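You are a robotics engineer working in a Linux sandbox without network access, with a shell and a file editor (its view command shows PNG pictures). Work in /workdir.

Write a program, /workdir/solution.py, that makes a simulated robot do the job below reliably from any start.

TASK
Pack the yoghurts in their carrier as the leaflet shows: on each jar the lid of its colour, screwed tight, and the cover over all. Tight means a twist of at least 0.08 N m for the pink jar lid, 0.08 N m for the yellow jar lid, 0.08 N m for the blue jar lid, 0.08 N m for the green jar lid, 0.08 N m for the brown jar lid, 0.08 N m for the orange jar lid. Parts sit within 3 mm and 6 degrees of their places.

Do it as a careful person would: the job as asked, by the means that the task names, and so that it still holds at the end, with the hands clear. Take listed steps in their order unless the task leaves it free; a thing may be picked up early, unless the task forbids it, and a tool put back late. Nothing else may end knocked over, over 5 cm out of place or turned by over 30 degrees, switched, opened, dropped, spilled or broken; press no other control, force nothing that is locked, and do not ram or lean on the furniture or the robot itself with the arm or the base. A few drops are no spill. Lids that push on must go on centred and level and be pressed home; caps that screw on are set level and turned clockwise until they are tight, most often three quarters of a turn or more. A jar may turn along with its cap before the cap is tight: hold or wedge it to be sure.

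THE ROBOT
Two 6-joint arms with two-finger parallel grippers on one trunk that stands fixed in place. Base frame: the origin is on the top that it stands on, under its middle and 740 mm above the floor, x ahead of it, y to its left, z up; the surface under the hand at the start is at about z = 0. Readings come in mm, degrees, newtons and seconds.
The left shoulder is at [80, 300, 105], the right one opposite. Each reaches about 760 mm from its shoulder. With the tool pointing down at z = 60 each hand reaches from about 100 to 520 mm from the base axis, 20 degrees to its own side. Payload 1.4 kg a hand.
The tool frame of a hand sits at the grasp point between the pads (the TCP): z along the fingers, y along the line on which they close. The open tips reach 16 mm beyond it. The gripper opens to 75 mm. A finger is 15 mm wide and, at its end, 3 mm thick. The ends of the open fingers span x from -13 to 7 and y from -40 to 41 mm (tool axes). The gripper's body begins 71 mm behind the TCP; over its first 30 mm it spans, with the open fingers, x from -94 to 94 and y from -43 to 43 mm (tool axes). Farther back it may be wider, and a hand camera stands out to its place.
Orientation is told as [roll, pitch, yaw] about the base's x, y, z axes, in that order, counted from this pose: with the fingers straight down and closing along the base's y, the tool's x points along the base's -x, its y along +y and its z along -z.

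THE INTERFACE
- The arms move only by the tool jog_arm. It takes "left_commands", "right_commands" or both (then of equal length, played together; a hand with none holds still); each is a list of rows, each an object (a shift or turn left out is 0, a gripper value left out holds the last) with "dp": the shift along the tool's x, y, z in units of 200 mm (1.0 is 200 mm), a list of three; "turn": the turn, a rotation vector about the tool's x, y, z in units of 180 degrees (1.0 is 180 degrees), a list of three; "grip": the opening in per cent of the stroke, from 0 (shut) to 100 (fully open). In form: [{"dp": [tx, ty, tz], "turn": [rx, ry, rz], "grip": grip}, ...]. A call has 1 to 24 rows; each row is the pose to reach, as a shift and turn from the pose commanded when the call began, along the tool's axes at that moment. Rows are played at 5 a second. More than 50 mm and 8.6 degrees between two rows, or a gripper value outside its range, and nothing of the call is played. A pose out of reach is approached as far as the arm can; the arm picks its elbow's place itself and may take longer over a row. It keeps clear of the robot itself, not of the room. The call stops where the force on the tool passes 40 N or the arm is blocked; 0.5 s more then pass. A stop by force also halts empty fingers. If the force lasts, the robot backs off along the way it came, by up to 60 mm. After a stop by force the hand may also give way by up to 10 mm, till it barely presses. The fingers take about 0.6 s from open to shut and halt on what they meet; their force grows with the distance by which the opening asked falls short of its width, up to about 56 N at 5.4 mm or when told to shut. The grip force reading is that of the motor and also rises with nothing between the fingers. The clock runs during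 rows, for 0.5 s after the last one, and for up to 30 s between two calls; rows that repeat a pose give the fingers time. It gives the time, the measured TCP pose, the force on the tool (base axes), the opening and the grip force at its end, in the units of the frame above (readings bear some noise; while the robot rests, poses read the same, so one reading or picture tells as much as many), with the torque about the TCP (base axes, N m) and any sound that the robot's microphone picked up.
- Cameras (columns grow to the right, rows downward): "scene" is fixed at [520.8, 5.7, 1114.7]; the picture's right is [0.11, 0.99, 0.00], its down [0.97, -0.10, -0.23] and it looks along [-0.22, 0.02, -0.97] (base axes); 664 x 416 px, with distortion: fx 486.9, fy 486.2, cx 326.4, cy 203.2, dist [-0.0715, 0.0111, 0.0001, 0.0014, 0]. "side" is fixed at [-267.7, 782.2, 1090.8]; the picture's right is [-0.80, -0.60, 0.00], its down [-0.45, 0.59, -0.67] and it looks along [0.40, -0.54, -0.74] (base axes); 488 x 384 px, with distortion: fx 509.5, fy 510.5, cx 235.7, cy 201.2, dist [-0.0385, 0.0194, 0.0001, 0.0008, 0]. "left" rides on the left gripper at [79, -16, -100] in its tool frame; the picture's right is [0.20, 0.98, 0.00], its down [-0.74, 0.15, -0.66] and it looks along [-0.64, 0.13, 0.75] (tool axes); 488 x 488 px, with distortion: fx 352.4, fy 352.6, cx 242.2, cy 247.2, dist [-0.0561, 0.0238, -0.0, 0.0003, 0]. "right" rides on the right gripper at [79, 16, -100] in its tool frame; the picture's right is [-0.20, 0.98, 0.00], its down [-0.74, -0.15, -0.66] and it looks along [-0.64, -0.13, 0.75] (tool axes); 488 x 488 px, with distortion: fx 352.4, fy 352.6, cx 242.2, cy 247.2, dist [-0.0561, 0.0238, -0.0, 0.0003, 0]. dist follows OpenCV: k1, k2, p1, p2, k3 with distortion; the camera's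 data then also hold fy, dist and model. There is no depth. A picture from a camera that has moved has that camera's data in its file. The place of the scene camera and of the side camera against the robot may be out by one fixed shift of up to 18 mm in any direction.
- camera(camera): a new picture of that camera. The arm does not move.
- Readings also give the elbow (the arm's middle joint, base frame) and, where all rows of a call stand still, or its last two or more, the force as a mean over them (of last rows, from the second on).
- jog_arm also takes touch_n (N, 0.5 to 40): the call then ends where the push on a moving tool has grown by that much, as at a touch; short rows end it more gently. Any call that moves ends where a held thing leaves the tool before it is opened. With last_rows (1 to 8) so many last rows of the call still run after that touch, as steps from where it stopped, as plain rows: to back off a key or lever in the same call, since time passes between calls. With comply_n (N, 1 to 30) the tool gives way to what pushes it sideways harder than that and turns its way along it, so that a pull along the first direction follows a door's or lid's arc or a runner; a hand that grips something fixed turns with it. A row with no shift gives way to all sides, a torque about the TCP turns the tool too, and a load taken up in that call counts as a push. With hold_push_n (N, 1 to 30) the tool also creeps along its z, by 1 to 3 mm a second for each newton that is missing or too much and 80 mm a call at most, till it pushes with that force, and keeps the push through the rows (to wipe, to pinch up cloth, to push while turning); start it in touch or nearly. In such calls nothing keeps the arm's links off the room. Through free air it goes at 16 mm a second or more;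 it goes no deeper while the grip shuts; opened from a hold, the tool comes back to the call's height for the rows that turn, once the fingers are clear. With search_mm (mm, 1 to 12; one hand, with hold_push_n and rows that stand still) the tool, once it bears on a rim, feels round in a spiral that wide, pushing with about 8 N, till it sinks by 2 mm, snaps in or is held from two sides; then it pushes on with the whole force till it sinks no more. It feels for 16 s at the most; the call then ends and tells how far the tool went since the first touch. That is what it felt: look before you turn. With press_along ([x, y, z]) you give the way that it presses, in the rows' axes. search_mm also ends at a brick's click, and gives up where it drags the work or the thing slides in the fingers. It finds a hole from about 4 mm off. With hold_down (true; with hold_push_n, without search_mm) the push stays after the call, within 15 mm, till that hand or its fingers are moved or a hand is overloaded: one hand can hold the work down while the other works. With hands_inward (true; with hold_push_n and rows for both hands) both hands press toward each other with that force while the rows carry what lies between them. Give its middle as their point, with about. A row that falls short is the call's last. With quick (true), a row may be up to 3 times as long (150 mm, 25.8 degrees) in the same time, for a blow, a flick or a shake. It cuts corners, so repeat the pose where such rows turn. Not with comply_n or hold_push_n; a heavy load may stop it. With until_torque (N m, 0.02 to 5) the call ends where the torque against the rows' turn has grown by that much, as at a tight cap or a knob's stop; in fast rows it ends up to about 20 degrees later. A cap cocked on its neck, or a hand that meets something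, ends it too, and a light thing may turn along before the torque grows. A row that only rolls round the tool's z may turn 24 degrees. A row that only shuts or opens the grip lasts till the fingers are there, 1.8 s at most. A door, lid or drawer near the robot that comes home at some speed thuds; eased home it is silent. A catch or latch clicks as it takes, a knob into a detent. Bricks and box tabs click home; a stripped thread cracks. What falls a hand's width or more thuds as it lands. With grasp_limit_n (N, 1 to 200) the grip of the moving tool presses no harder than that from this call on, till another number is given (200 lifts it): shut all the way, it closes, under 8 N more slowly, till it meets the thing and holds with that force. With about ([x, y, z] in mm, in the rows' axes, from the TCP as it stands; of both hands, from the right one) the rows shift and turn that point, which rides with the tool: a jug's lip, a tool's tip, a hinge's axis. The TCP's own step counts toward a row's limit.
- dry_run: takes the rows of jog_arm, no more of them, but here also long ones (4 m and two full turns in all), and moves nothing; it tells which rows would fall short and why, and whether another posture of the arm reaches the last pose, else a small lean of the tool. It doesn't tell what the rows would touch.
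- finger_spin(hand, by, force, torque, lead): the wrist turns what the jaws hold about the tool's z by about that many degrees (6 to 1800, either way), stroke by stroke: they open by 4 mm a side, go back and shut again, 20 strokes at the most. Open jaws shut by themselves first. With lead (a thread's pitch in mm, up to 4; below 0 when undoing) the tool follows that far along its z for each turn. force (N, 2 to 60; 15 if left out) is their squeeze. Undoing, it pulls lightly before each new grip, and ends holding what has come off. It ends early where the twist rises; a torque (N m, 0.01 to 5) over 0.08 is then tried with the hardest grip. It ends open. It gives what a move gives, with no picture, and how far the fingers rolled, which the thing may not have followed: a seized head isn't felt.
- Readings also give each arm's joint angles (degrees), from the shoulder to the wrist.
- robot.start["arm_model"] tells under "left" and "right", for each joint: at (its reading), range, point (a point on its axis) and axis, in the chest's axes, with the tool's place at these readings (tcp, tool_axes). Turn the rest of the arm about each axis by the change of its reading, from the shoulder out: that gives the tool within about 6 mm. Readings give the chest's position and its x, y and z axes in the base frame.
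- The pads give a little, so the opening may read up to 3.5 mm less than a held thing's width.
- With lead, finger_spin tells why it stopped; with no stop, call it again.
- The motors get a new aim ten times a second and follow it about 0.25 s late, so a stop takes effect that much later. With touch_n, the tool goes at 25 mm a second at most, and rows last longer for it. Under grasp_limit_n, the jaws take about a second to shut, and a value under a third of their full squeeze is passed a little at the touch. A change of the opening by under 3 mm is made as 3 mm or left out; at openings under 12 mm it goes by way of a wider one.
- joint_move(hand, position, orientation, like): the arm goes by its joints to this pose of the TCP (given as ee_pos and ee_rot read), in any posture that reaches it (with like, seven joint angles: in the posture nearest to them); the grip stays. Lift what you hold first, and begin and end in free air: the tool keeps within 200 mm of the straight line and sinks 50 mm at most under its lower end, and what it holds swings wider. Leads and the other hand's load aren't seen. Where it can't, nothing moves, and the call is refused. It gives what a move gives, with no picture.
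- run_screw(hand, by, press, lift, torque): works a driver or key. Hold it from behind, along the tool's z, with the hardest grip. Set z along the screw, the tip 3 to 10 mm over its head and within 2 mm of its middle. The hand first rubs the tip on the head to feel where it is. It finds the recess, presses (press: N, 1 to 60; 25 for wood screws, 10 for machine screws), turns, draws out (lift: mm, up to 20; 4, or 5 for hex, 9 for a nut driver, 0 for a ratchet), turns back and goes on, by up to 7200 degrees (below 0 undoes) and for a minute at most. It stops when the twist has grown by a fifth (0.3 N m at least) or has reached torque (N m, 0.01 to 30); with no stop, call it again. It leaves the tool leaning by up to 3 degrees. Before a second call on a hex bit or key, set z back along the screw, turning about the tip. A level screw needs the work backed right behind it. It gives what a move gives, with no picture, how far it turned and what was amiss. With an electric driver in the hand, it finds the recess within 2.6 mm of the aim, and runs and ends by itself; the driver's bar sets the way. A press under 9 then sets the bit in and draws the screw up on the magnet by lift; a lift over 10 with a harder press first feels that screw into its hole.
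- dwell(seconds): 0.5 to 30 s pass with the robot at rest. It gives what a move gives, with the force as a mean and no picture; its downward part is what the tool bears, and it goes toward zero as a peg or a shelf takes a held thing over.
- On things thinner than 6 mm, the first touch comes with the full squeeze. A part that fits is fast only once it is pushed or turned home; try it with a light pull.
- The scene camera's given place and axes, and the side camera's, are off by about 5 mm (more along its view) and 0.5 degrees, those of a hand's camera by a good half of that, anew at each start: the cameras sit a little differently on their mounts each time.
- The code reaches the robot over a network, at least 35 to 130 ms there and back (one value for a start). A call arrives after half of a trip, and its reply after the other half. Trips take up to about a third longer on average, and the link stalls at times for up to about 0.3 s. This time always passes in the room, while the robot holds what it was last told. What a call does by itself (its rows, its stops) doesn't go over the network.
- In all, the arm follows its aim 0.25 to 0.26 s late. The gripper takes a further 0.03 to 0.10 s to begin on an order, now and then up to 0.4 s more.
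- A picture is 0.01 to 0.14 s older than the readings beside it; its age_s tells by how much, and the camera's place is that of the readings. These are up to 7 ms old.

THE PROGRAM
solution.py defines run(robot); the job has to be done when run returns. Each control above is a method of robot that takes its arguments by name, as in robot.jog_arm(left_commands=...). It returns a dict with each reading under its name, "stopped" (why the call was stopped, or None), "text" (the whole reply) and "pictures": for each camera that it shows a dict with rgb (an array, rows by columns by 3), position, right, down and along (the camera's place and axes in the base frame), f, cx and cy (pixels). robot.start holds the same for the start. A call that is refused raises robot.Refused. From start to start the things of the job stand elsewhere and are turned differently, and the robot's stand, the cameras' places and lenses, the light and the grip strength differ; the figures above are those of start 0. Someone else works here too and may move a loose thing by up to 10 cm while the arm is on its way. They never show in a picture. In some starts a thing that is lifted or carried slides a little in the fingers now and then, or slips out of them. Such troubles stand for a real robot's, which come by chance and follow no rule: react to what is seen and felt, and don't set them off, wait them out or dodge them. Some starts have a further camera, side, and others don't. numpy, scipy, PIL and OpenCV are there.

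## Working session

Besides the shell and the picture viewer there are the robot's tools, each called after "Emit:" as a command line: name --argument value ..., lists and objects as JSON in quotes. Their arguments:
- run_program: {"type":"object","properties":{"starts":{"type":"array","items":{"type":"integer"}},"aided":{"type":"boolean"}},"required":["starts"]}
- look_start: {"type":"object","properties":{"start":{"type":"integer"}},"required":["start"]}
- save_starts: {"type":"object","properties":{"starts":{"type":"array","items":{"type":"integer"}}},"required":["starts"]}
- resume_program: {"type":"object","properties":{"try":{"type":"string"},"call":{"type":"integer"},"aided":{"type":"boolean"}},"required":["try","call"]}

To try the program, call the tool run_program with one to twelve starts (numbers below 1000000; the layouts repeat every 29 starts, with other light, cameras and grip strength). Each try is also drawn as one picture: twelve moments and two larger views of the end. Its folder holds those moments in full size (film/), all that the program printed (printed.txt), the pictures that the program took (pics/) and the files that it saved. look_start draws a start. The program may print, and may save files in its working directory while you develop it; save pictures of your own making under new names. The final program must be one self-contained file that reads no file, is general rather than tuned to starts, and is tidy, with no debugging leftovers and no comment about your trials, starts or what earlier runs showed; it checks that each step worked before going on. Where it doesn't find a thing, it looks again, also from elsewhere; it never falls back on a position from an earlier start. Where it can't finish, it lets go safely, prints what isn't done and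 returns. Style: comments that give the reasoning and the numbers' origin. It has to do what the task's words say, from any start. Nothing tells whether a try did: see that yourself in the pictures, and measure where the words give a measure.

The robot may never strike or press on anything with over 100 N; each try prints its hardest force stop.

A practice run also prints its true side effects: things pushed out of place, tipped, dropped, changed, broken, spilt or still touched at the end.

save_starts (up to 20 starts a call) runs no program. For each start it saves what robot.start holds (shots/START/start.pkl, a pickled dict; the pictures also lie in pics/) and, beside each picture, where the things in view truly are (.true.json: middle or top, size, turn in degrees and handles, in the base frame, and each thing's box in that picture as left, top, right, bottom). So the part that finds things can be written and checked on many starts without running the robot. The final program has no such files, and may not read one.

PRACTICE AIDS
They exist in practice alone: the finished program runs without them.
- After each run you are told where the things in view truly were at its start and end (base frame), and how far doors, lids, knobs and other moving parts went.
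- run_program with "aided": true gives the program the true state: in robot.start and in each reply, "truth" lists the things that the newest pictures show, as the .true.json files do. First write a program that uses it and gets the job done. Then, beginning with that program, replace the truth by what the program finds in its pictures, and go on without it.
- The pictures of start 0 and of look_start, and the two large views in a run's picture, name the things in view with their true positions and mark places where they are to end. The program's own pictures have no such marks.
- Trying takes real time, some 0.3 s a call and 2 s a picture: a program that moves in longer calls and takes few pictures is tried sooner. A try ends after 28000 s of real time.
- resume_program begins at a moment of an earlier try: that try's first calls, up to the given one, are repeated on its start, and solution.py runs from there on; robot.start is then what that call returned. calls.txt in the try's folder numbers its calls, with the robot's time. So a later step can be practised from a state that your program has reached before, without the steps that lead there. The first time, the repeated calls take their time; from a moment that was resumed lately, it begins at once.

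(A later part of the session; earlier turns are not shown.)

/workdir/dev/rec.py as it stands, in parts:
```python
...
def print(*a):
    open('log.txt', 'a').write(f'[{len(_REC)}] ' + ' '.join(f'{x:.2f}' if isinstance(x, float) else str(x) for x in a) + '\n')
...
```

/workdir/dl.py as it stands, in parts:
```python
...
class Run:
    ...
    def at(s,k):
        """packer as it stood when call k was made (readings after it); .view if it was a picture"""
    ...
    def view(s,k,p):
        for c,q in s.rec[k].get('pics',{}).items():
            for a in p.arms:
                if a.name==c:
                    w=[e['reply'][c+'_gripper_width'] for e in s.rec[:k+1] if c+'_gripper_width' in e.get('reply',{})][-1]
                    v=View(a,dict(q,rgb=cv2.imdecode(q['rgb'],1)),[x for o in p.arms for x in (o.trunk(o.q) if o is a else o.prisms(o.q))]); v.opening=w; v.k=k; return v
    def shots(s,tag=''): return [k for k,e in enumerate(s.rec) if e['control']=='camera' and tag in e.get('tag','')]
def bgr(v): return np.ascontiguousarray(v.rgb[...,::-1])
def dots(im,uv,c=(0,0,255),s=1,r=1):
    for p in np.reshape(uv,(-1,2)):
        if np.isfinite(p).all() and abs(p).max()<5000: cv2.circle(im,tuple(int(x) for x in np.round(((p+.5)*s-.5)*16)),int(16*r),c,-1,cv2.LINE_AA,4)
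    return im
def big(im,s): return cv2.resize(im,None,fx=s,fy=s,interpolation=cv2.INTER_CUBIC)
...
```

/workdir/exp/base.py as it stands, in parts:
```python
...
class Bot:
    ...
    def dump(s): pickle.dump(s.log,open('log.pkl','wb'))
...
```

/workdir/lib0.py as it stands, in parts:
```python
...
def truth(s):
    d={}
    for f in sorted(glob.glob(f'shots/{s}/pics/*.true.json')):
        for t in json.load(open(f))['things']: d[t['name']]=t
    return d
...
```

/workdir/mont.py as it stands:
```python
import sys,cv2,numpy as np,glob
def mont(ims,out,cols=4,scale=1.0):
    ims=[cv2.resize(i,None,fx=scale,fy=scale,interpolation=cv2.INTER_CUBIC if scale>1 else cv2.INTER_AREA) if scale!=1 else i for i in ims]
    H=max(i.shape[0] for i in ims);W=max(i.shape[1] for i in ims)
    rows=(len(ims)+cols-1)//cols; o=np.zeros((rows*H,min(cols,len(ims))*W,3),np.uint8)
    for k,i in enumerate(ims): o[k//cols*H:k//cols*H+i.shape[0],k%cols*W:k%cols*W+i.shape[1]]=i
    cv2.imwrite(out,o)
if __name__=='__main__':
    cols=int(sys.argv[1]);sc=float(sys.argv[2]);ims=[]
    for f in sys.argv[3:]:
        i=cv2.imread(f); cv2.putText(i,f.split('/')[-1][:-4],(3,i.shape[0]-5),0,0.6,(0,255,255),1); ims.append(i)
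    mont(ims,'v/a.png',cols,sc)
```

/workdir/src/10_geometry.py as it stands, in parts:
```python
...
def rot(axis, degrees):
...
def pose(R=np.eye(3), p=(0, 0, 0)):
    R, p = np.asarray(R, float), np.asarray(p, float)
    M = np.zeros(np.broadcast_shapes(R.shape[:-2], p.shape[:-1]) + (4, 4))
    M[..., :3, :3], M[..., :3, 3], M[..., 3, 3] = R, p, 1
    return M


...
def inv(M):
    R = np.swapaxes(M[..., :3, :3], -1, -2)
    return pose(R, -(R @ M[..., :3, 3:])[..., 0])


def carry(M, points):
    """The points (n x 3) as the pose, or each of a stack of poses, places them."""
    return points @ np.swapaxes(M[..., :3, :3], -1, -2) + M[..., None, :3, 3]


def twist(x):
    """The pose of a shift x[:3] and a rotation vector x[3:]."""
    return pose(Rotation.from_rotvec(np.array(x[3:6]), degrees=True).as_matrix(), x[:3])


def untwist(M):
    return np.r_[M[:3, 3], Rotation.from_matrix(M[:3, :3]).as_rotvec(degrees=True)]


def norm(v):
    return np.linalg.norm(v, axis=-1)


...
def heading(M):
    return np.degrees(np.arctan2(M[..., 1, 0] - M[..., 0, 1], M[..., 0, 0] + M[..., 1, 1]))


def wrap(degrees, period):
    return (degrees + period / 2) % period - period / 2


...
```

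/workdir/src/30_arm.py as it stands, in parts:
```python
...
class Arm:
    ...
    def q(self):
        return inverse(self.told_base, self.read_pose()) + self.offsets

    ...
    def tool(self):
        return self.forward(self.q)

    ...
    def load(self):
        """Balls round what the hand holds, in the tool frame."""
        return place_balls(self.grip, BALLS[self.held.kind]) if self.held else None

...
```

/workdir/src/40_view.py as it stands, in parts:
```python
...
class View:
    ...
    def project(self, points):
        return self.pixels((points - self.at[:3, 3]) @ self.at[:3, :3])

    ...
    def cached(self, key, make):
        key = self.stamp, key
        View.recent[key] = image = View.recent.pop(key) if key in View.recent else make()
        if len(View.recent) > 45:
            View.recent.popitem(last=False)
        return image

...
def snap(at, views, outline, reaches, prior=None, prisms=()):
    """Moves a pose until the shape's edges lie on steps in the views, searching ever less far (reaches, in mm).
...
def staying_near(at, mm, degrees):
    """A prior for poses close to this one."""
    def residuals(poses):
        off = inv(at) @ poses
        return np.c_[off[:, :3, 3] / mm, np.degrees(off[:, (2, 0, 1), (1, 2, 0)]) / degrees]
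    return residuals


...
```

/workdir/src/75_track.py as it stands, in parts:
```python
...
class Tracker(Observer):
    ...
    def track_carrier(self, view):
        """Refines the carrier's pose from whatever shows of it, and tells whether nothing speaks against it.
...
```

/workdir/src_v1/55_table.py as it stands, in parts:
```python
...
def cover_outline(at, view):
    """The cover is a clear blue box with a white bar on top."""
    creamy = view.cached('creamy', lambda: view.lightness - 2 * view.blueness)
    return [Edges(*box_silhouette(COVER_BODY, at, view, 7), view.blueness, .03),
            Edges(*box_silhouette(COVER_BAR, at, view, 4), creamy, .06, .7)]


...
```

```bash
cd /workdir; for s in 8 9 10 14; do echo "#### $s"; sed -n '/pack ====/,$p' runs/015_start$s/log.txt | sed 's/look_at_work -> off seat//; s/grip \[.*|/|/' | cut -c1-130 | head -34; done; grep -h "unknown\|doubted" runs/015_start*/log.txt
```

```text
#### 8
[100] pack ==== cover real 459 cpu 85 mem 302
[102] locate -> 1 views cover [393. 291.  52.] tilt 0 err [ 1. -1. -4.] truetilt 0
[102] take left pitch -30 h 44
[111] take -> w 59.9 pitch -30 h 42 grip [18.2  0.  38.2] cover [384. 291.  94.] tilt 2 err [-1. -1. -3.] truetilt 2
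[114]  [-11.2  -8.5  71.3] tilt 1.6 yaw -0.5 | true off seat [-9. -9. 72.] yaw 0 tilt 1
[119]  [ 0.6 -0.6 65.7] tilt 0.7 yaw -0.3 | true off seat [ 3. -2. 67.] yaw 0 tilt 0
[120] sink -> at [-1.7 -1.3 14.1] tilt 0.5 yaw 0.3 F [0.1, 0.4, -2.1]
[124]  [ 5.1 -8.  16.1] tilt 1.1 yaw -0.0 | true off seat [ 3. -2. 12.] yaw 1 tilt 1
[129]  [-3.   7.6 13.4] tilt 0.3 yaw 0.6 | true off seat [-1.  7. 14.] yaw 1 tilt 0
[133]  [ 5.3 -7.6 18.8] tilt 1.1 yaw -0.1 | true off seat [ 3. -1. 15.] yaw 0 tilt 0
[133] TEST offset [0. 0. 0. 0. 0. 0.]
[134] sink -> at [2.4 4.2 6. ] tilt 1.8 yaw 0.2 F [1.9, -3.3, 2.3]
[135]  [-2.6  7.9  2.3] tilt 3.3 yaw 0.1 | true off seat [-1.  7.  3.] yaw 0 tilt 4
[137] feel_round -> at [4.4 8.  6. ] tilt 2.6 yaw 0.7 F [0.5, -2.9, 0.9]
[138]  [-1.3 11.7  2.3] tilt 3.7 yaw 0.4 | true off seat [ 1. 10.  3.] yaw 1 tilt 4
[143]  [-2.3  4.4 11.3] tilt 6.0 yaw 0.0 | true off seat [ 0.  3. 12.] yaw 0 tilt 6
[148]  [ 2.4 -7.9 21.3] tilt 1.0 yaw -0.1 | true off seat [ 1. -3. 19.] yaw 0 tilt 0
[153]  [ 5.3 -6.9 19.2] tilt 2.3 yaw 0.2 | true off seat [ 1.  2. 12.] yaw 0 tilt 1
[153] TEST offset [1.7 1.9 0.  0.  0.  0.5]
[154] sink -> at [-0.9  8.8 13.5] tilt 2.4 yaw 0.5 F [0.3, -1.0, 4.0]
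[155]  [-5.2 16.9  7.7] tilt 1.3 yaw 0.1 | true off seat [-4. 17.  8.] yaw 0 tilt 1
[157] feel_round -> at [ 3.7 14.7  9.5] tilt 3.2 yaw 1.1 F [0.6, -1.1, 1.2]
[158]  [-2.1 18.4  3.9] tilt 3.9 yaw -0.1 | true off seat [-1. 19.  4.] yaw 0 tilt 4
[163]  [-3.6  6.4  8.8] tilt 6.5 yaw -0.8 | true off seat [-1.  6.  9.] yaw 0 tilt 7
[168]  [ 4.9 -7.8 22. ] tilt 1.1 yaw 0.1 | true off seat [ 2. -1. 17.] yaw 0 tilt 0
[173]  [ 4.6 -7.3 21.5] tilt 1.4 yaw 0.1 | true off seat [-1.  6. 12.] yaw 0 tilt 0
[173] TEST offset [-5.  -0.4  0.   0.   0.   1. ]
[174] sink -> at [ 0.4  8.4 14.7] tilt 3.3 yaw 0.6 F [-0.6, -0.1, 3.2]
[175]  [-12.5  17.3   7.3] tilt 2.1 yaw 1.1 | true off seat [-11.  17.   8.] yaw 2 tilt 2
[177] feel_round -> at [-0.3 10.  14.8] tilt 4.5 yaw 2.3 F [0.5, -2.5, 4.7]
[178]  [-2.6 13.2 14.8] tilt 4.9 yaw 1.9 | true off seat [-7. 18.  7.] yaw 2 tilt 5
[183]  [ 1.5 -3.8 18.5] tilt 8.8 yaw -0.2 | true off seat [-2.  7. 10.] yaw 0 tilt 8
[188]  [ 2.7 -6.3 19.7] tilt 3.4 yaw 0.1 | true off seat [-3.  6.  9.] yaw -1 tilt 1
[192]  [ 1.9 -4.8 15.2] tilt 5.3 yaw -0.2 | true off seat [-3.  7.  6.] yaw -1 tilt 4
#### 9
[96] pack ==== cover real 382 cpu 59 mem 296
[99] locate -> 1 views cover [442. 363.  54.] tilt 1 err [-4. -2. -2.] truetilt 0
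[99] take left pitch -30 h 44
[107] take -> w 59.7 pitch -30 h 45 grip [18.2  0.  41.2] cover [436. 362.  91.] tilt 4 err [-1. -0. -2.] truetilt 3
[110]  [ -4.5 -15.9  71.6] tilt 1.1 yaw -1.3 | true off seat [  1.7 -18.9  75. ] yaw -1 tilt 1
[115]  [-0.8 -0.4 65. ] tilt 0.2 yaw 0.4 | true off seat [ 5.2 -2.6 69. ] yaw 1 tilt 1
[116] sink -> at [-0.6  0.3 15.4] tilt 0.2 yaw 0.1 F [1.6, -0.9, -2.6]
[120]  [ 6.6 -8.1 20.7] tilt 2.0 yaw -0.1 | true off seat [ 6.3 -3.5 18. ] yaw 0 tilt 0
[125]  [ 7.3 -8.2 23. ] tilt 2.9 yaw -0.1 | true off seat [ 0.6  4.1 13. ] yaw 0 tilt 1
[130]  [-1.7  2.4 17. ] tilt 2.9 yaw -0.1 | true off seat [-7.  11.4  9. ] yaw 0 tilt 0
[130] TEST offset [0. 0. 0. 0. 0. 0.]
[131] sink -> at [-1.6  3.7 14. ] tilt 2.1 yaw -0.2 F [-0.8, -0.1, 4.6]
[132]  [-10.2  11.6   6.8] tilt 1.7 yaw -0.2 | true off seat [-6.9 10.4  8. ] yaw 0 tilt 0
[134] feel_round -> at [ 3.2 10.7  9.1] tilt 3.5 yaw -0.7 F [-0.7, -1.2, 0.2]
[135]  [-0.2 14.2  2.8] tilt 2.8 yaw -1.5 | true off seat [-1.2 13.9  3. ] yaw 0 tilt 4
[140]  [-0.9  2.4 15.1] tilt 2.6 yaw -0.1 | true off seat [-2.4  4.8  9. ] yaw 0 tilt 7
[144]  [ 1.9 -7.7 17. ] tilt 3.7 yaw -0.3 | true off seat [-4.2  2.6 11. ] yaw 1 tilt 5
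[148]  [ 5.9 -9.6 20.9] tilt 1.0 yaw -0.1 | true off seat [-7.8  9.4 10. ] yaw 1 tilt 2
[148] TEST offset [2.3 1.  0.  0.  0.  0.5]
[149] sink -> at [ 1.4  7.5 16.4] tilt 3.2 yaw 0.1 F [-0.2, 0.5, 4.6]
[150]  [-1.9 14.6 17.3] tilt 1.5 yaw 0.5 | true off seat [-9.3 26.3  8. ] yaw 1 tilt 0
[152] feel_round -> at [ 3.5 12.7 16.7] tilt 3.9 yaw 1.2 F [-0.1, 0.1, 3.0]
[153]  [-1.3 13.3 15.4] tilt 2.3 yaw 1.2 | true off seat [-11.7  30.1   8. ] yaw 2 tilt 1
[161]  [ 5.3 12.5 24.4] tilt 2.7 yaw -0.1 | true off seat [-9.9 21.2 10. ] yaw 1 tilt 3
[162] the left hand met something on its way
[167]  [-1.5 -7.8 66.1] tilt 6.1 yaw -0.6 | true off seat [-20.6  -5.8  49. ] yaw 1 tilt 7
[173]  [ 3.6  0.5 68.1] tilt 1.5 yaw 0.4 | true off seat [-17.4   3.5  49. ] yaw 1 tilt 2
[175]  [ 2.3 -0.5 68.2] tilt 0.9 yaw -0.2 | true off seat [-21.4   3.2  47. ] yaw 1 tilt 3
[176] sink -> at [ 4.8  7.8 31.2] tilt 3.3 yaw 0.6 F [1.2, -1.2, 0.7]
[177] the left hand met something on its way
[186] the cover was not seen over the carrier
[187] set_down [440. 345.  56.] tilt 0
[190] the left hand met something on its way
[191] set_down [390. 320.  56.] tilt 0
#### 10
[138] pack ==== cover real 497 cpu 82 mem 336
[141] locate -> 1 views cover [459. 337.  54.] tilt 0 err [-1. -3. -2.] truetilt 0
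[141] take left pitch -24 h 44
[152] take -> w 59.8 pitch -24 h 44 grip [15.   0.  41.2] cover [453. 338.  93.] tilt 2 err [-0. -2. -1.] truetilt 2
[155]  [ -8.5 -10.1  74.6] tilt 0.2 yaw -2.0 | true off seat [-9. -7. 74.] yaw 0 tilt 1
[160]  [-2.4  4.  63. ] tilt 1.1 yaw 1.8 | true off seat [ 0.  4. 64.] yaw 2 tilt 1
[164]  [-0.8  0.8 64.8] tilt 0.4 yaw 0.3 | true off seat [ 2. -0. 66.] yaw 0 tilt 0
[165] sink -> at [-2.8  1.1 15.6] tilt 1.1 yaw 0.6 F [-2.5, 3.1, -5.7]
[169]  [ 6.1 -5.8 21. ] tilt 1.8 yaw -0.7 | true off seat [ 5. -1. 18.] yaw 0 tilt 0
[173]  [ 6.4 -5.2 24.5] tilt 2.5 yaw -0.8 | true off seat [-1.  5. 14.] yaw 0 tilt 2
[178]  [ 1.3  3.3 17.5] tilt 3.0 yaw -0.1 | true off seat [-5. 12.  9.] yaw 2 tilt 1
[178] TEST offset [0. 0. 0. 0. 0. 0.]
[179] sink -> at [ 2.8  1.4 14.5] tilt 2.2 yaw -0.1 F [-1.5, 0.2, 10.0]
[180]  [ 6.2 -4.7 20.2] tilt 3.5 yaw -0.3 | true off seat [-3.  8.  8.] yaw 2 tilt 0
[182] feel_round -> at [ 6.1 13.3  9.3] tilt 4.1 yaw 0.2 F [0.0, -0.6, 3.0]
[183]  [-0.8 18.5  3.2] tilt 3.4 yaw 0.2 | true off seat [-0.7 19.   2. ] yaw 1 tilt 4
[189]  [ 3.4 -3.4 13.7] tilt 6.1 yaw 0.3 | true off seat [0.2 5.  9. ] yaw 0 tilt 7
[194]  [ 1.9 -3.9  8.3] tilt 3.4 yaw 0.6 | true off seat [-0.9  3.   4. ] yaw 0 tilt 3
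[198]  [ 3.2 -5.5 20.1] tilt 2.1 yaw 0.3 | true off seat [-3.8  7.1 10. ] yaw -1 tilt 1
[198] TEST offset [ 2.2 -1.3  0.   0.   0.  -0.5]
[199] sink -> at [ 0.2 10.1 16.2] tilt 3.6 yaw 0.6 F [-1.0, -0.3, 5.1]
[200]  [-8.5 19.2  6.2] tilt 1.3 yaw -0.6 | true off seat [-5.4 18.2  8. ] yaw -1 tilt 1
[202] feel_round -> at [ 6.2 11.7 11.8] tilt 3.7 yaw -0.3 F [0.6, -3.0, 3.4]
[203]  [-1.8 19.1  2.8] tilt 1.6 yaw -1.1 | true off seat [-0.6 21.   3. ] yaw 0 tilt 4
[208]  [ 1.6 -1.8 16.9] tilt 7.1 yaw -0.3 | true off seat [-2.8  9.1 10. ] yaw -1 tilt 8
[213]  [ 1.3 -4.1 20.5] tilt 3.3 yaw -0.2 | true off seat [-5.8 10.1 10. ] yaw -1 tilt 3
[217]  [ 5.4 -6.2 24.4] tilt 0.2 yaw -0.3 | true off seat [-7.7 17.1  8. ] yaw -1 tilt 0
[217] TEST offset [1.5 4.8 0.  0.  0.  1. ]
[218] sink -> at [ 4.  11.3 19.1] tilt 4.6 yaw 1.2 F [-0.1, -0.3, 6.9]
[219]  [-0.1 14.2 17.6] tilt 2.7 yaw -0.2 | true off seat [-9.4 36.2  7. ] yaw 2 tilt 3
[221] feel_round -> at [ 7.3 19.2 17.9] tilt 5.7 yaw 3.6 F [0.6, 0.9, 4.8]
[224]  [ 3.7 27.2 21.4] tilt 6.2 yaw 3.5 | true off seat [-8.4 37.2  5. ] yaw 4 tilt 7
[226] the left hand met something on its way
[235] the cover was not seen over the carrier
#### 14
[100] pack ==== cover real 389 cpu 60 mem 309
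[103] locate -> 1 views cover [420. 395.  53.] tilt 1 err [-2. -1. -3.] truetilt 0
[103] take left pitch -30 h 44
[113] take -> w 17.8 pitch -30 h 44 grip [18.6  0.  39.5] cover [412. 393.  90.] tilt 3 err [-2. -1. -4.] truetilt 2
[116]  [-8.2 -8.6 74. ] tilt 1.0 yaw -0.4 | true off seat [-7.9 -8.1 74. ] yaw 0 tilt 1
[121]  [ 1.9 -5.9 66.6] tilt 2.3 yaw -1.9 | true off seat [ 0. -1. 67.] yaw 0 tilt 0
[125]  [-2.3  1.7 67.2] tilt 1.4 yaw 0.1 | true off seat [-2.1  5.  67. ] yaw 2 tilt 2
[126] sink -> at [-1.7 -0.8 14.5] tilt 0.6 yaw 0.5 F [-4.5, 2.2, -5.8]
[128]  [ 5.4 -2.4 20.1] tilt 3.6 yaw -1.6 | true off seat [ 0.9  3.  16. ] yaw 1 tilt 1
[132]  [ 5.7 -3.2 20.5] tilt 3.8 yaw -0.8 | true off seat [-2.1  5.  13. ] yaw 3 tilt 2
[136]  [ 5.5 -4.  18.5] tilt 5.8 yaw -0.7 | true off seat [-4.1  4.9 12. ] yaw 4 tilt 3
[136] TEST offset [0. 0. 0. 0. 0. 0.]
[137] sink -> at [ 4.2  7.2 12.1] tilt 3.0 yaw 0.4 F [-0.3, 1.6, 7.4]
[137] the cover is not held as it should be
[144] find ['cover']
[203] find ['cover']
[297] the cover was not found
[297] find ['cover']
[343] locate -> 1 views cover [393.  25.  86.] tilt 15 err [-3. -1. -1.] truetilt 14
[346] locate -> 1 views cover [393.  26.  87.] tilt 15 err [-3.  0.  0.] truetilt 14
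[346] take right pitch -36 h 44
[355] take -> w 59.8 pitch -36 h 42 grip [21.   0.  37.1] cover [390.  23. 127.] tilt 15 err [-2.  0. -2.] truetilt 15
[358]  [ 8.8 -9.7 74.2] tilt 1.5 yaw 0.2 | true off seat [ 8.2 -9.9 75. ] yaw 0 tilt 2
[363]  [-0.7 -1.  63.7] tilt 0.5 yaw 0.0 | true off seat [-1. -2. 64.] yaw 0 tilt 0
[364] sink -> at [ 1.2 -1.8 13.2] tilt 0.8 yaw 0.2 F [-0.5, -0.6, -3.1]
[368]  [ 1.3 -0.9 14.2] tilt 0.3 yaw -0.0 | true off seat [ 1. -2. 15.] yaw 0 tilt 0
[368] TEST offset [0. 0. 0. 0. 0. 0.]
[369] sink -> at [ 0.1  0.  -2. ] tilt 0.2 yaw -0.1 F [-1.3, -0.9, -2.6]
[370]  [ -3.9 -10.4   5.2] tilt 0.7 yaw 0.0 | true off seat [ 1. -1. -2.] yaw 0 tilt 0
[375]  [ 0.1  2.9 15.4] tilt 0.8 yaw 0.1 | true off seat [-1.  1. 16.] yaw 0 tilt 1
[375] TEST offset [-1.3 -2.1  0.   0.   0.   0.5]
[376] sink -> at [ 1.2  2.2 -2. ] tilt 0.5 yaw -0.4 F [-1.4, -3.6, -4.2]
[377]  [ -4.1 -10.6   5.5] tilt 0.3 yaw 0.1 | true off seat [ 0. -2.  0.] yaw 0 tilt 1
[382]  [-0.6  0.5 17.3] tilt 1.0 yaw 0.0 | true off seat [-1. -1. 18.] yaw 0 tilt 1
   pink jar [231. 358.  53.] tilt 0 err [-3.  0.  3.] truetilt 0 doubted
   brown jar [151. 217.  39.] tilt 0 err [-7.  3.  1.] truetilt 0 doubted
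   yellow jar [ 439. -233.   51.] tilt 4 err [-5. -3.  1.] truetilt 0 doubted
   green jar [ 484. -415.   38.] tilt 51 err [ 0. -4. -3.] truetilt 51 doubted
   brown lid [ 551. -137.   14.] tilt 27 err [ 1. -4. -3.] truetilt 24 doubted
   blue jar [234. 423.  52.] tilt 0 err [-4. -0.  2.] truetilt 0 doubted
   green jar [ 480. -360.   49.] tilt 1 err [-4. -3. -1.] truetilt 0 doubted
   green jar [ 401. -300.   51.] tilt 0 err [-5. -2.  1.] truetilt 0 doubted
   brown jar [183. 146.  53.] tilt 1 err [-1. -2.  3.] truetilt 0 doubted
   brown jar [171. 190.  36.] tilt 0 err [-4. -3. -2.] truetilt 0 doubted
   brown jar [304. 428.  53.] tilt 0 err [-3. -2.  3.] truetilt 0 doubted
   orange jar [ 529. -165.   49.] tilt 0 err [-6. -2. -1.] truetilt 0 doubted
```

```bash
cd /workdir; cat > a13.py <<'E'
from dl import *
ims=[]
for d,k in ('015_start8',123),('015_start10',168),('015_start14',369):
    R=Run(d); p=R.at(k); v=p.view; q=R.at(k+1); h=[a for a in q.arms if a.held][0]
    im=big(bgr(v),2); 
    b=v.blueness; bl=big(cv2.applyColorMap(np.clip((b+.5)*255/.8,0,255).astype(np.uint8),cv2.COLORMAP_TURBO),2)
    h0=[a for a in p.arms if a.held][0]; at=h0.tool@h.grip
    for e in cover_outline(at,v): dots(bl,v.project(carry(at,e.points)),(0,0,0),2,1.5)
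    ims+=[im[:700,100:900],bl[:700,100:900]]
mont(ims,'m207.png',2)
E
python3 a13.py
```

```text
(no output)
```

View /workdir/m207.png

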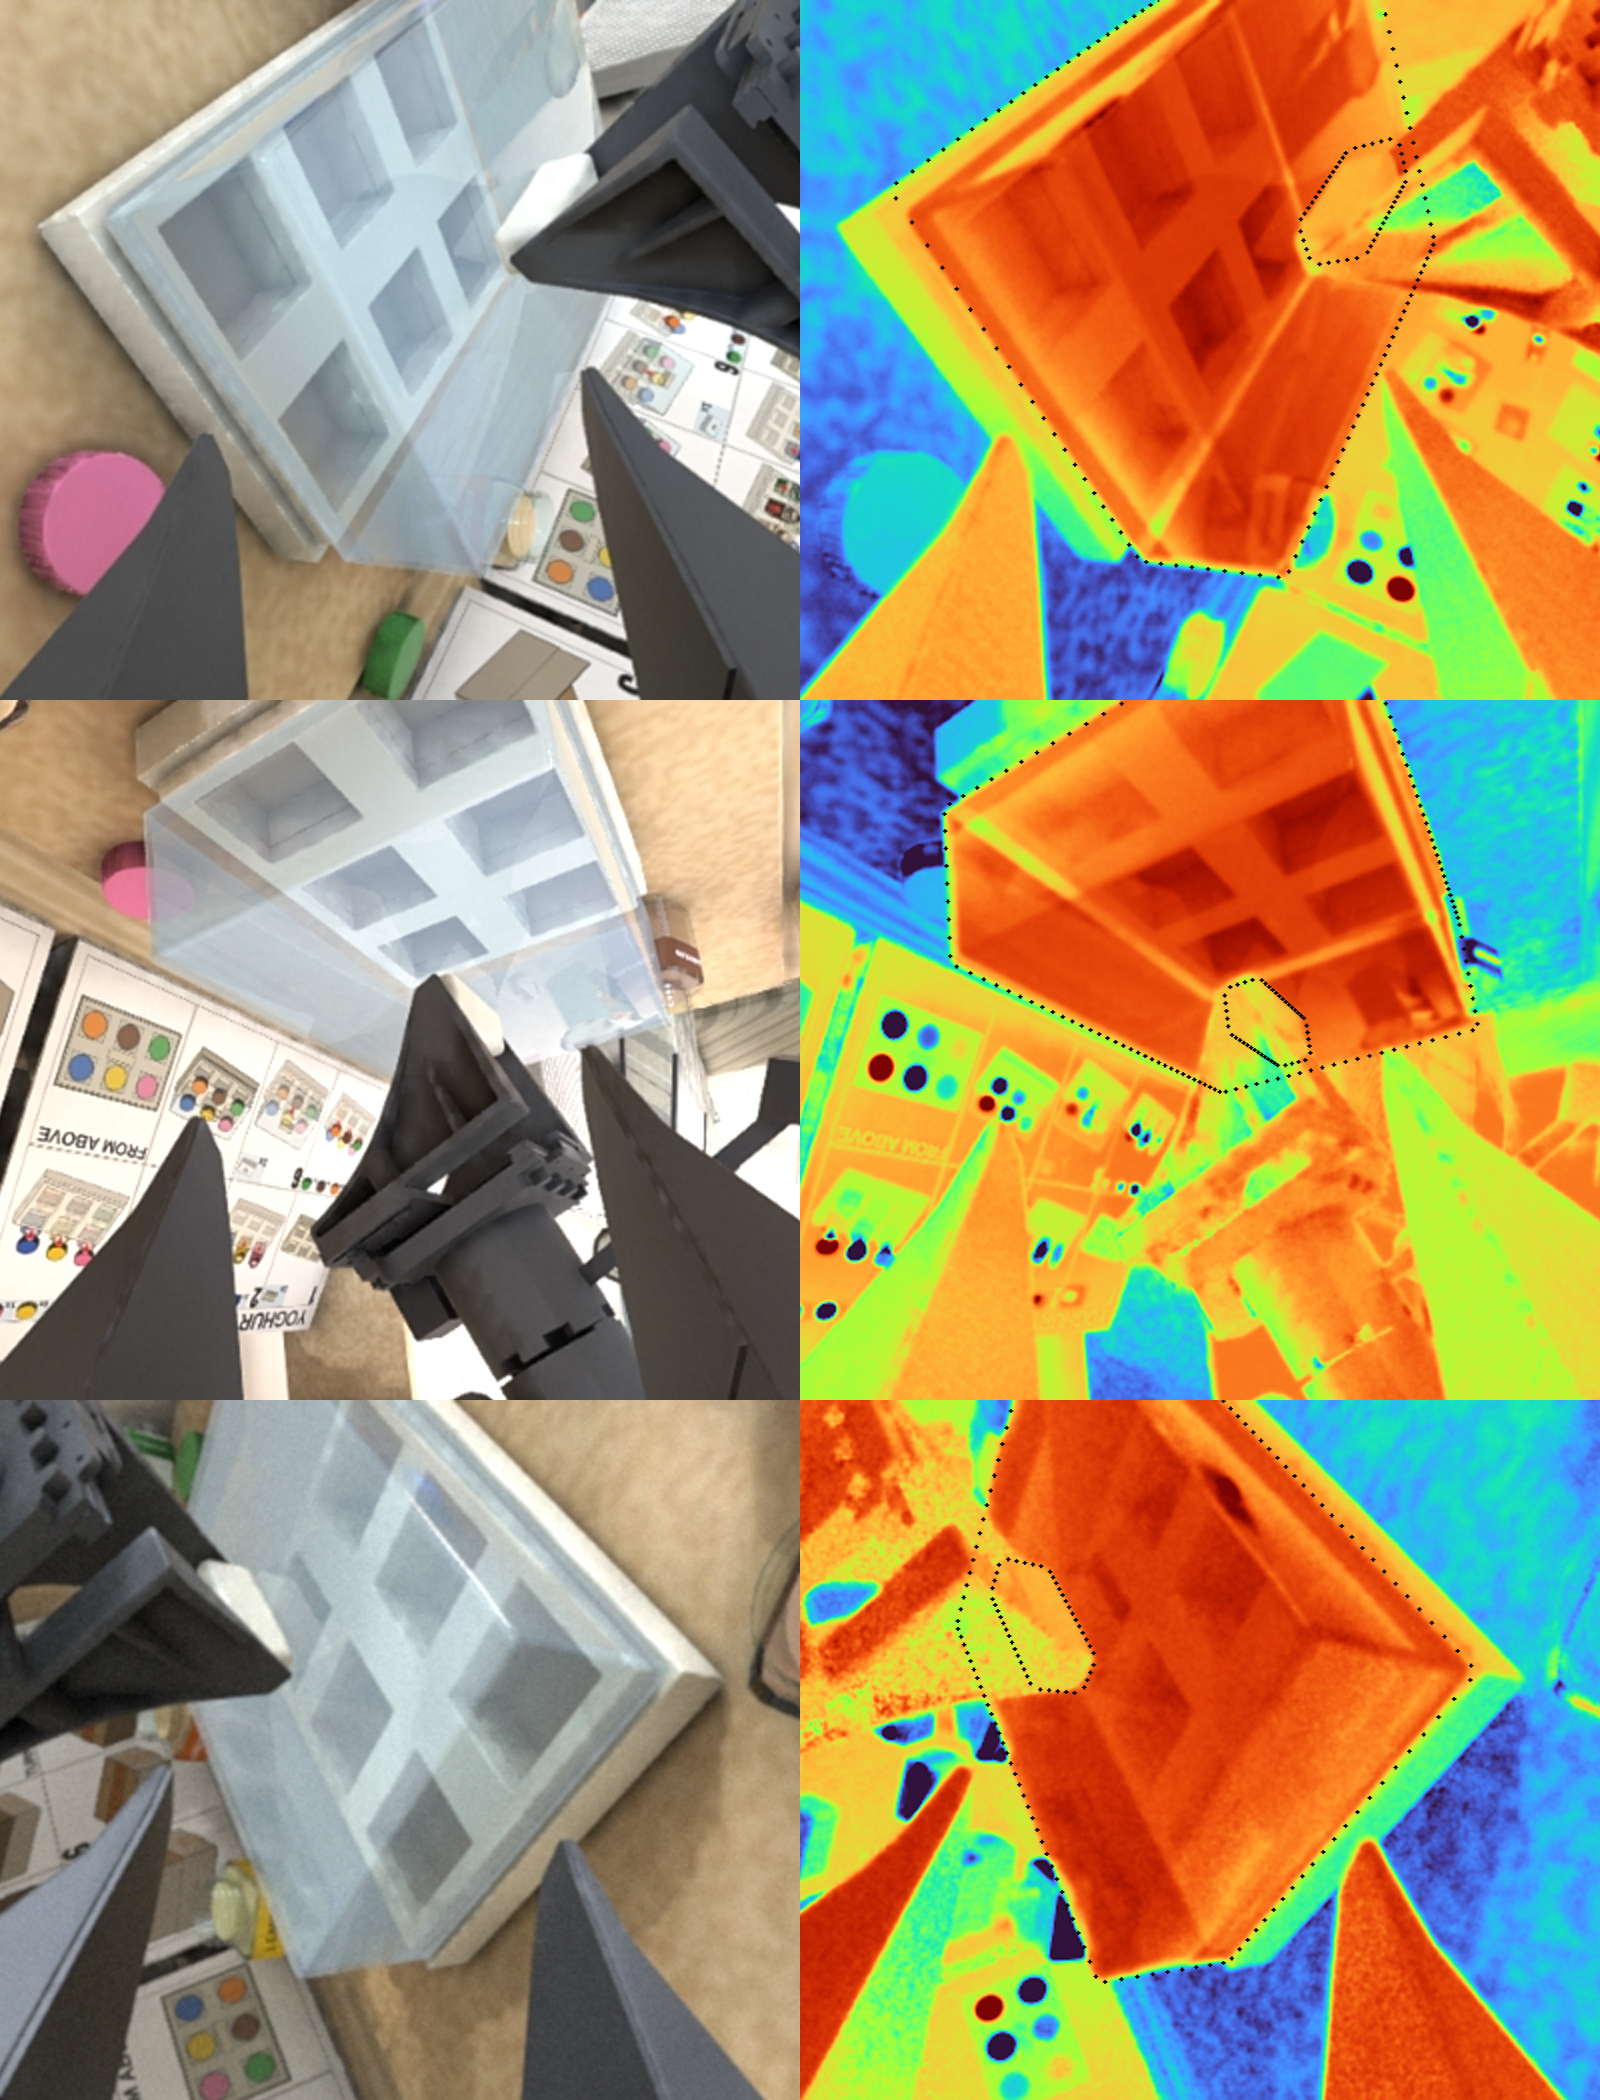

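```bash
cd /workdir; cat > a14.py <<'E'
from dl import *
import dl
def make():
    S=[]
    for d in sorted(glob.glob('runs/015_start*')):
        R=Run('./'+d)
        for k in R.shots('watch_cover')[:16:2]:
            p=R.at(k); v=p.view; C,T=p.truth['yoghurt carrier'],p.truth['carrier cover']
            if not p.track_carrier(v) or T['tilt']>2: continue
            y=C['yaw']+180*round((heading(p.carrier.at)-C['yaw'])/180)
            rel=pose(rot(2,wrap(T['yaw']-y,180)),(np.array(T['centre'])-C['centre'])@rot(2,y))
            p.link=None
            S.append((d[9:],k,v,p.carrier.at,rel))
            v.arm.link=None
    return S
if not os.path.exists('cov.pkl'):
    S=make()
    for s in S: s[2].stamp=None; s[2].arm.held=None
    pickle.dump(S,open('cov.pkl','wb'))
S=pickle.load(open('cov.pkl','rb'))
for s in S: s[2].stamp=object()
def test(fn,label):
    rng=np.random.default_rng(0); E=[]
    for d,k,v,car,rel in S:
        for _ in range(2):
            g=car@rel@twist(rng.normal(0,[3,3,3,1,1,1])); at,share=fn(v,g)
            E.append((*untwist(inv(car@rel)@at),share,rel[2,3]-52))
    E=np.array(E); e=norm(E[:,:2]-np.median(E[:,:2],0))
    print(label,len(E),'median',np.median(E[:,:6],0),'xy',np.percentile(e,[50,90,97,100]),'z',np.percentile(abs(E[:,2]),[50,90,100]),'ang',np.percentile(norm(E[:,3:6]),[50,90,100]),'share',np.percentile(E[:,6],[0,10,50]),'bad',(e>4).mean().round(3),flush=True); return E
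def outl(lo,hi,slope,least,bar=.7):
    def f(at,view):
        im=view.cached(('b',lo,hi,slope),lambda:np.clip(view.blueness,lo,hi)+slope*view.blueness)
        e=cover_outline(at,view); e[0].image,e[0].least=im,least; e[1].weight=bar; return e
    return f
def fit(o,reaches=(10,7,4,2.5,1.5,1.5),mm=4,deg=1.5):
    def f(v,g):
        at,s=snap(g,[v],o,reaches,staying_near(g,mm,deg)); return at,s[0,0]/(s[0,1]+6)
    return f
if __name__=='__main__':
    test(fit(cover_outline),'old')
    for lo,hi,sl in (0,.2,.1),(-.05,.15,0),(0,.15,0),(.03,.2,.1),(0,.3,0):
        test(fit(outl(lo,hi,sl,.02)),f'{lo} {hi} {sl}')
E
python3 a14.py
```

```text
old 122 median [-1.04  1.16 -0.7  -0.09 -0.09 -0.13] xy [ 1.11  6.6  10.98 14.53] z [ 0.92  3.4  10.  ] ang [0.87 1.92 2.82] share [0.45 0.71 0.88] bad 0.172
0 0.2 0.1 122 median [-2.38  1.66 -1.57  0.07  0.12 -0.17] xy [1.22 4.04 5.2  8.15] z [1.6  3.6  7.28] ang [0.87 2.16 2.7 ] share [0.39 0.73 0.8 ] bad 0.107
-0.05 0.15 0 122 median [-2.01  1.38 -1.3   0.07  0.03 -0.18] xy [1.07 3.5  4.43 7.94] z [1.38 3.32 5.49] ang [0.78 1.97 2.61] share [0.38 0.72 0.81] bad 0.057
0 0.15 0 122 median [-2.46  1.61 -1.54  0.02  0.14 -0.12] xy [1.23 4.01 5.14 8.31] z [1.56 3.5  7.21] ang [0.9  2.15 2.72] share [0.4  0.71 0.78] bad 0.115
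0.03 0.2 0.1 122 median [-2.84  1.85 -1.94  0.03  0.11 -0.15] xy [1.34 4.67 5.99 8.34] z [1.95 3.92 7.49] ang [1.08 2.09 2.84] share [0.37 0.7  0.78] bad 0.164
0 0.3 0 122 median [-2.46  1.68 -1.63  0.07  0.12 -0.16] xy [1.24 4.09 5.25 8.22] z [1.69 3.57 7.22] ang [0.88 2.12 2.79] share [0.39 0.71 0.79] bad 0.115
```

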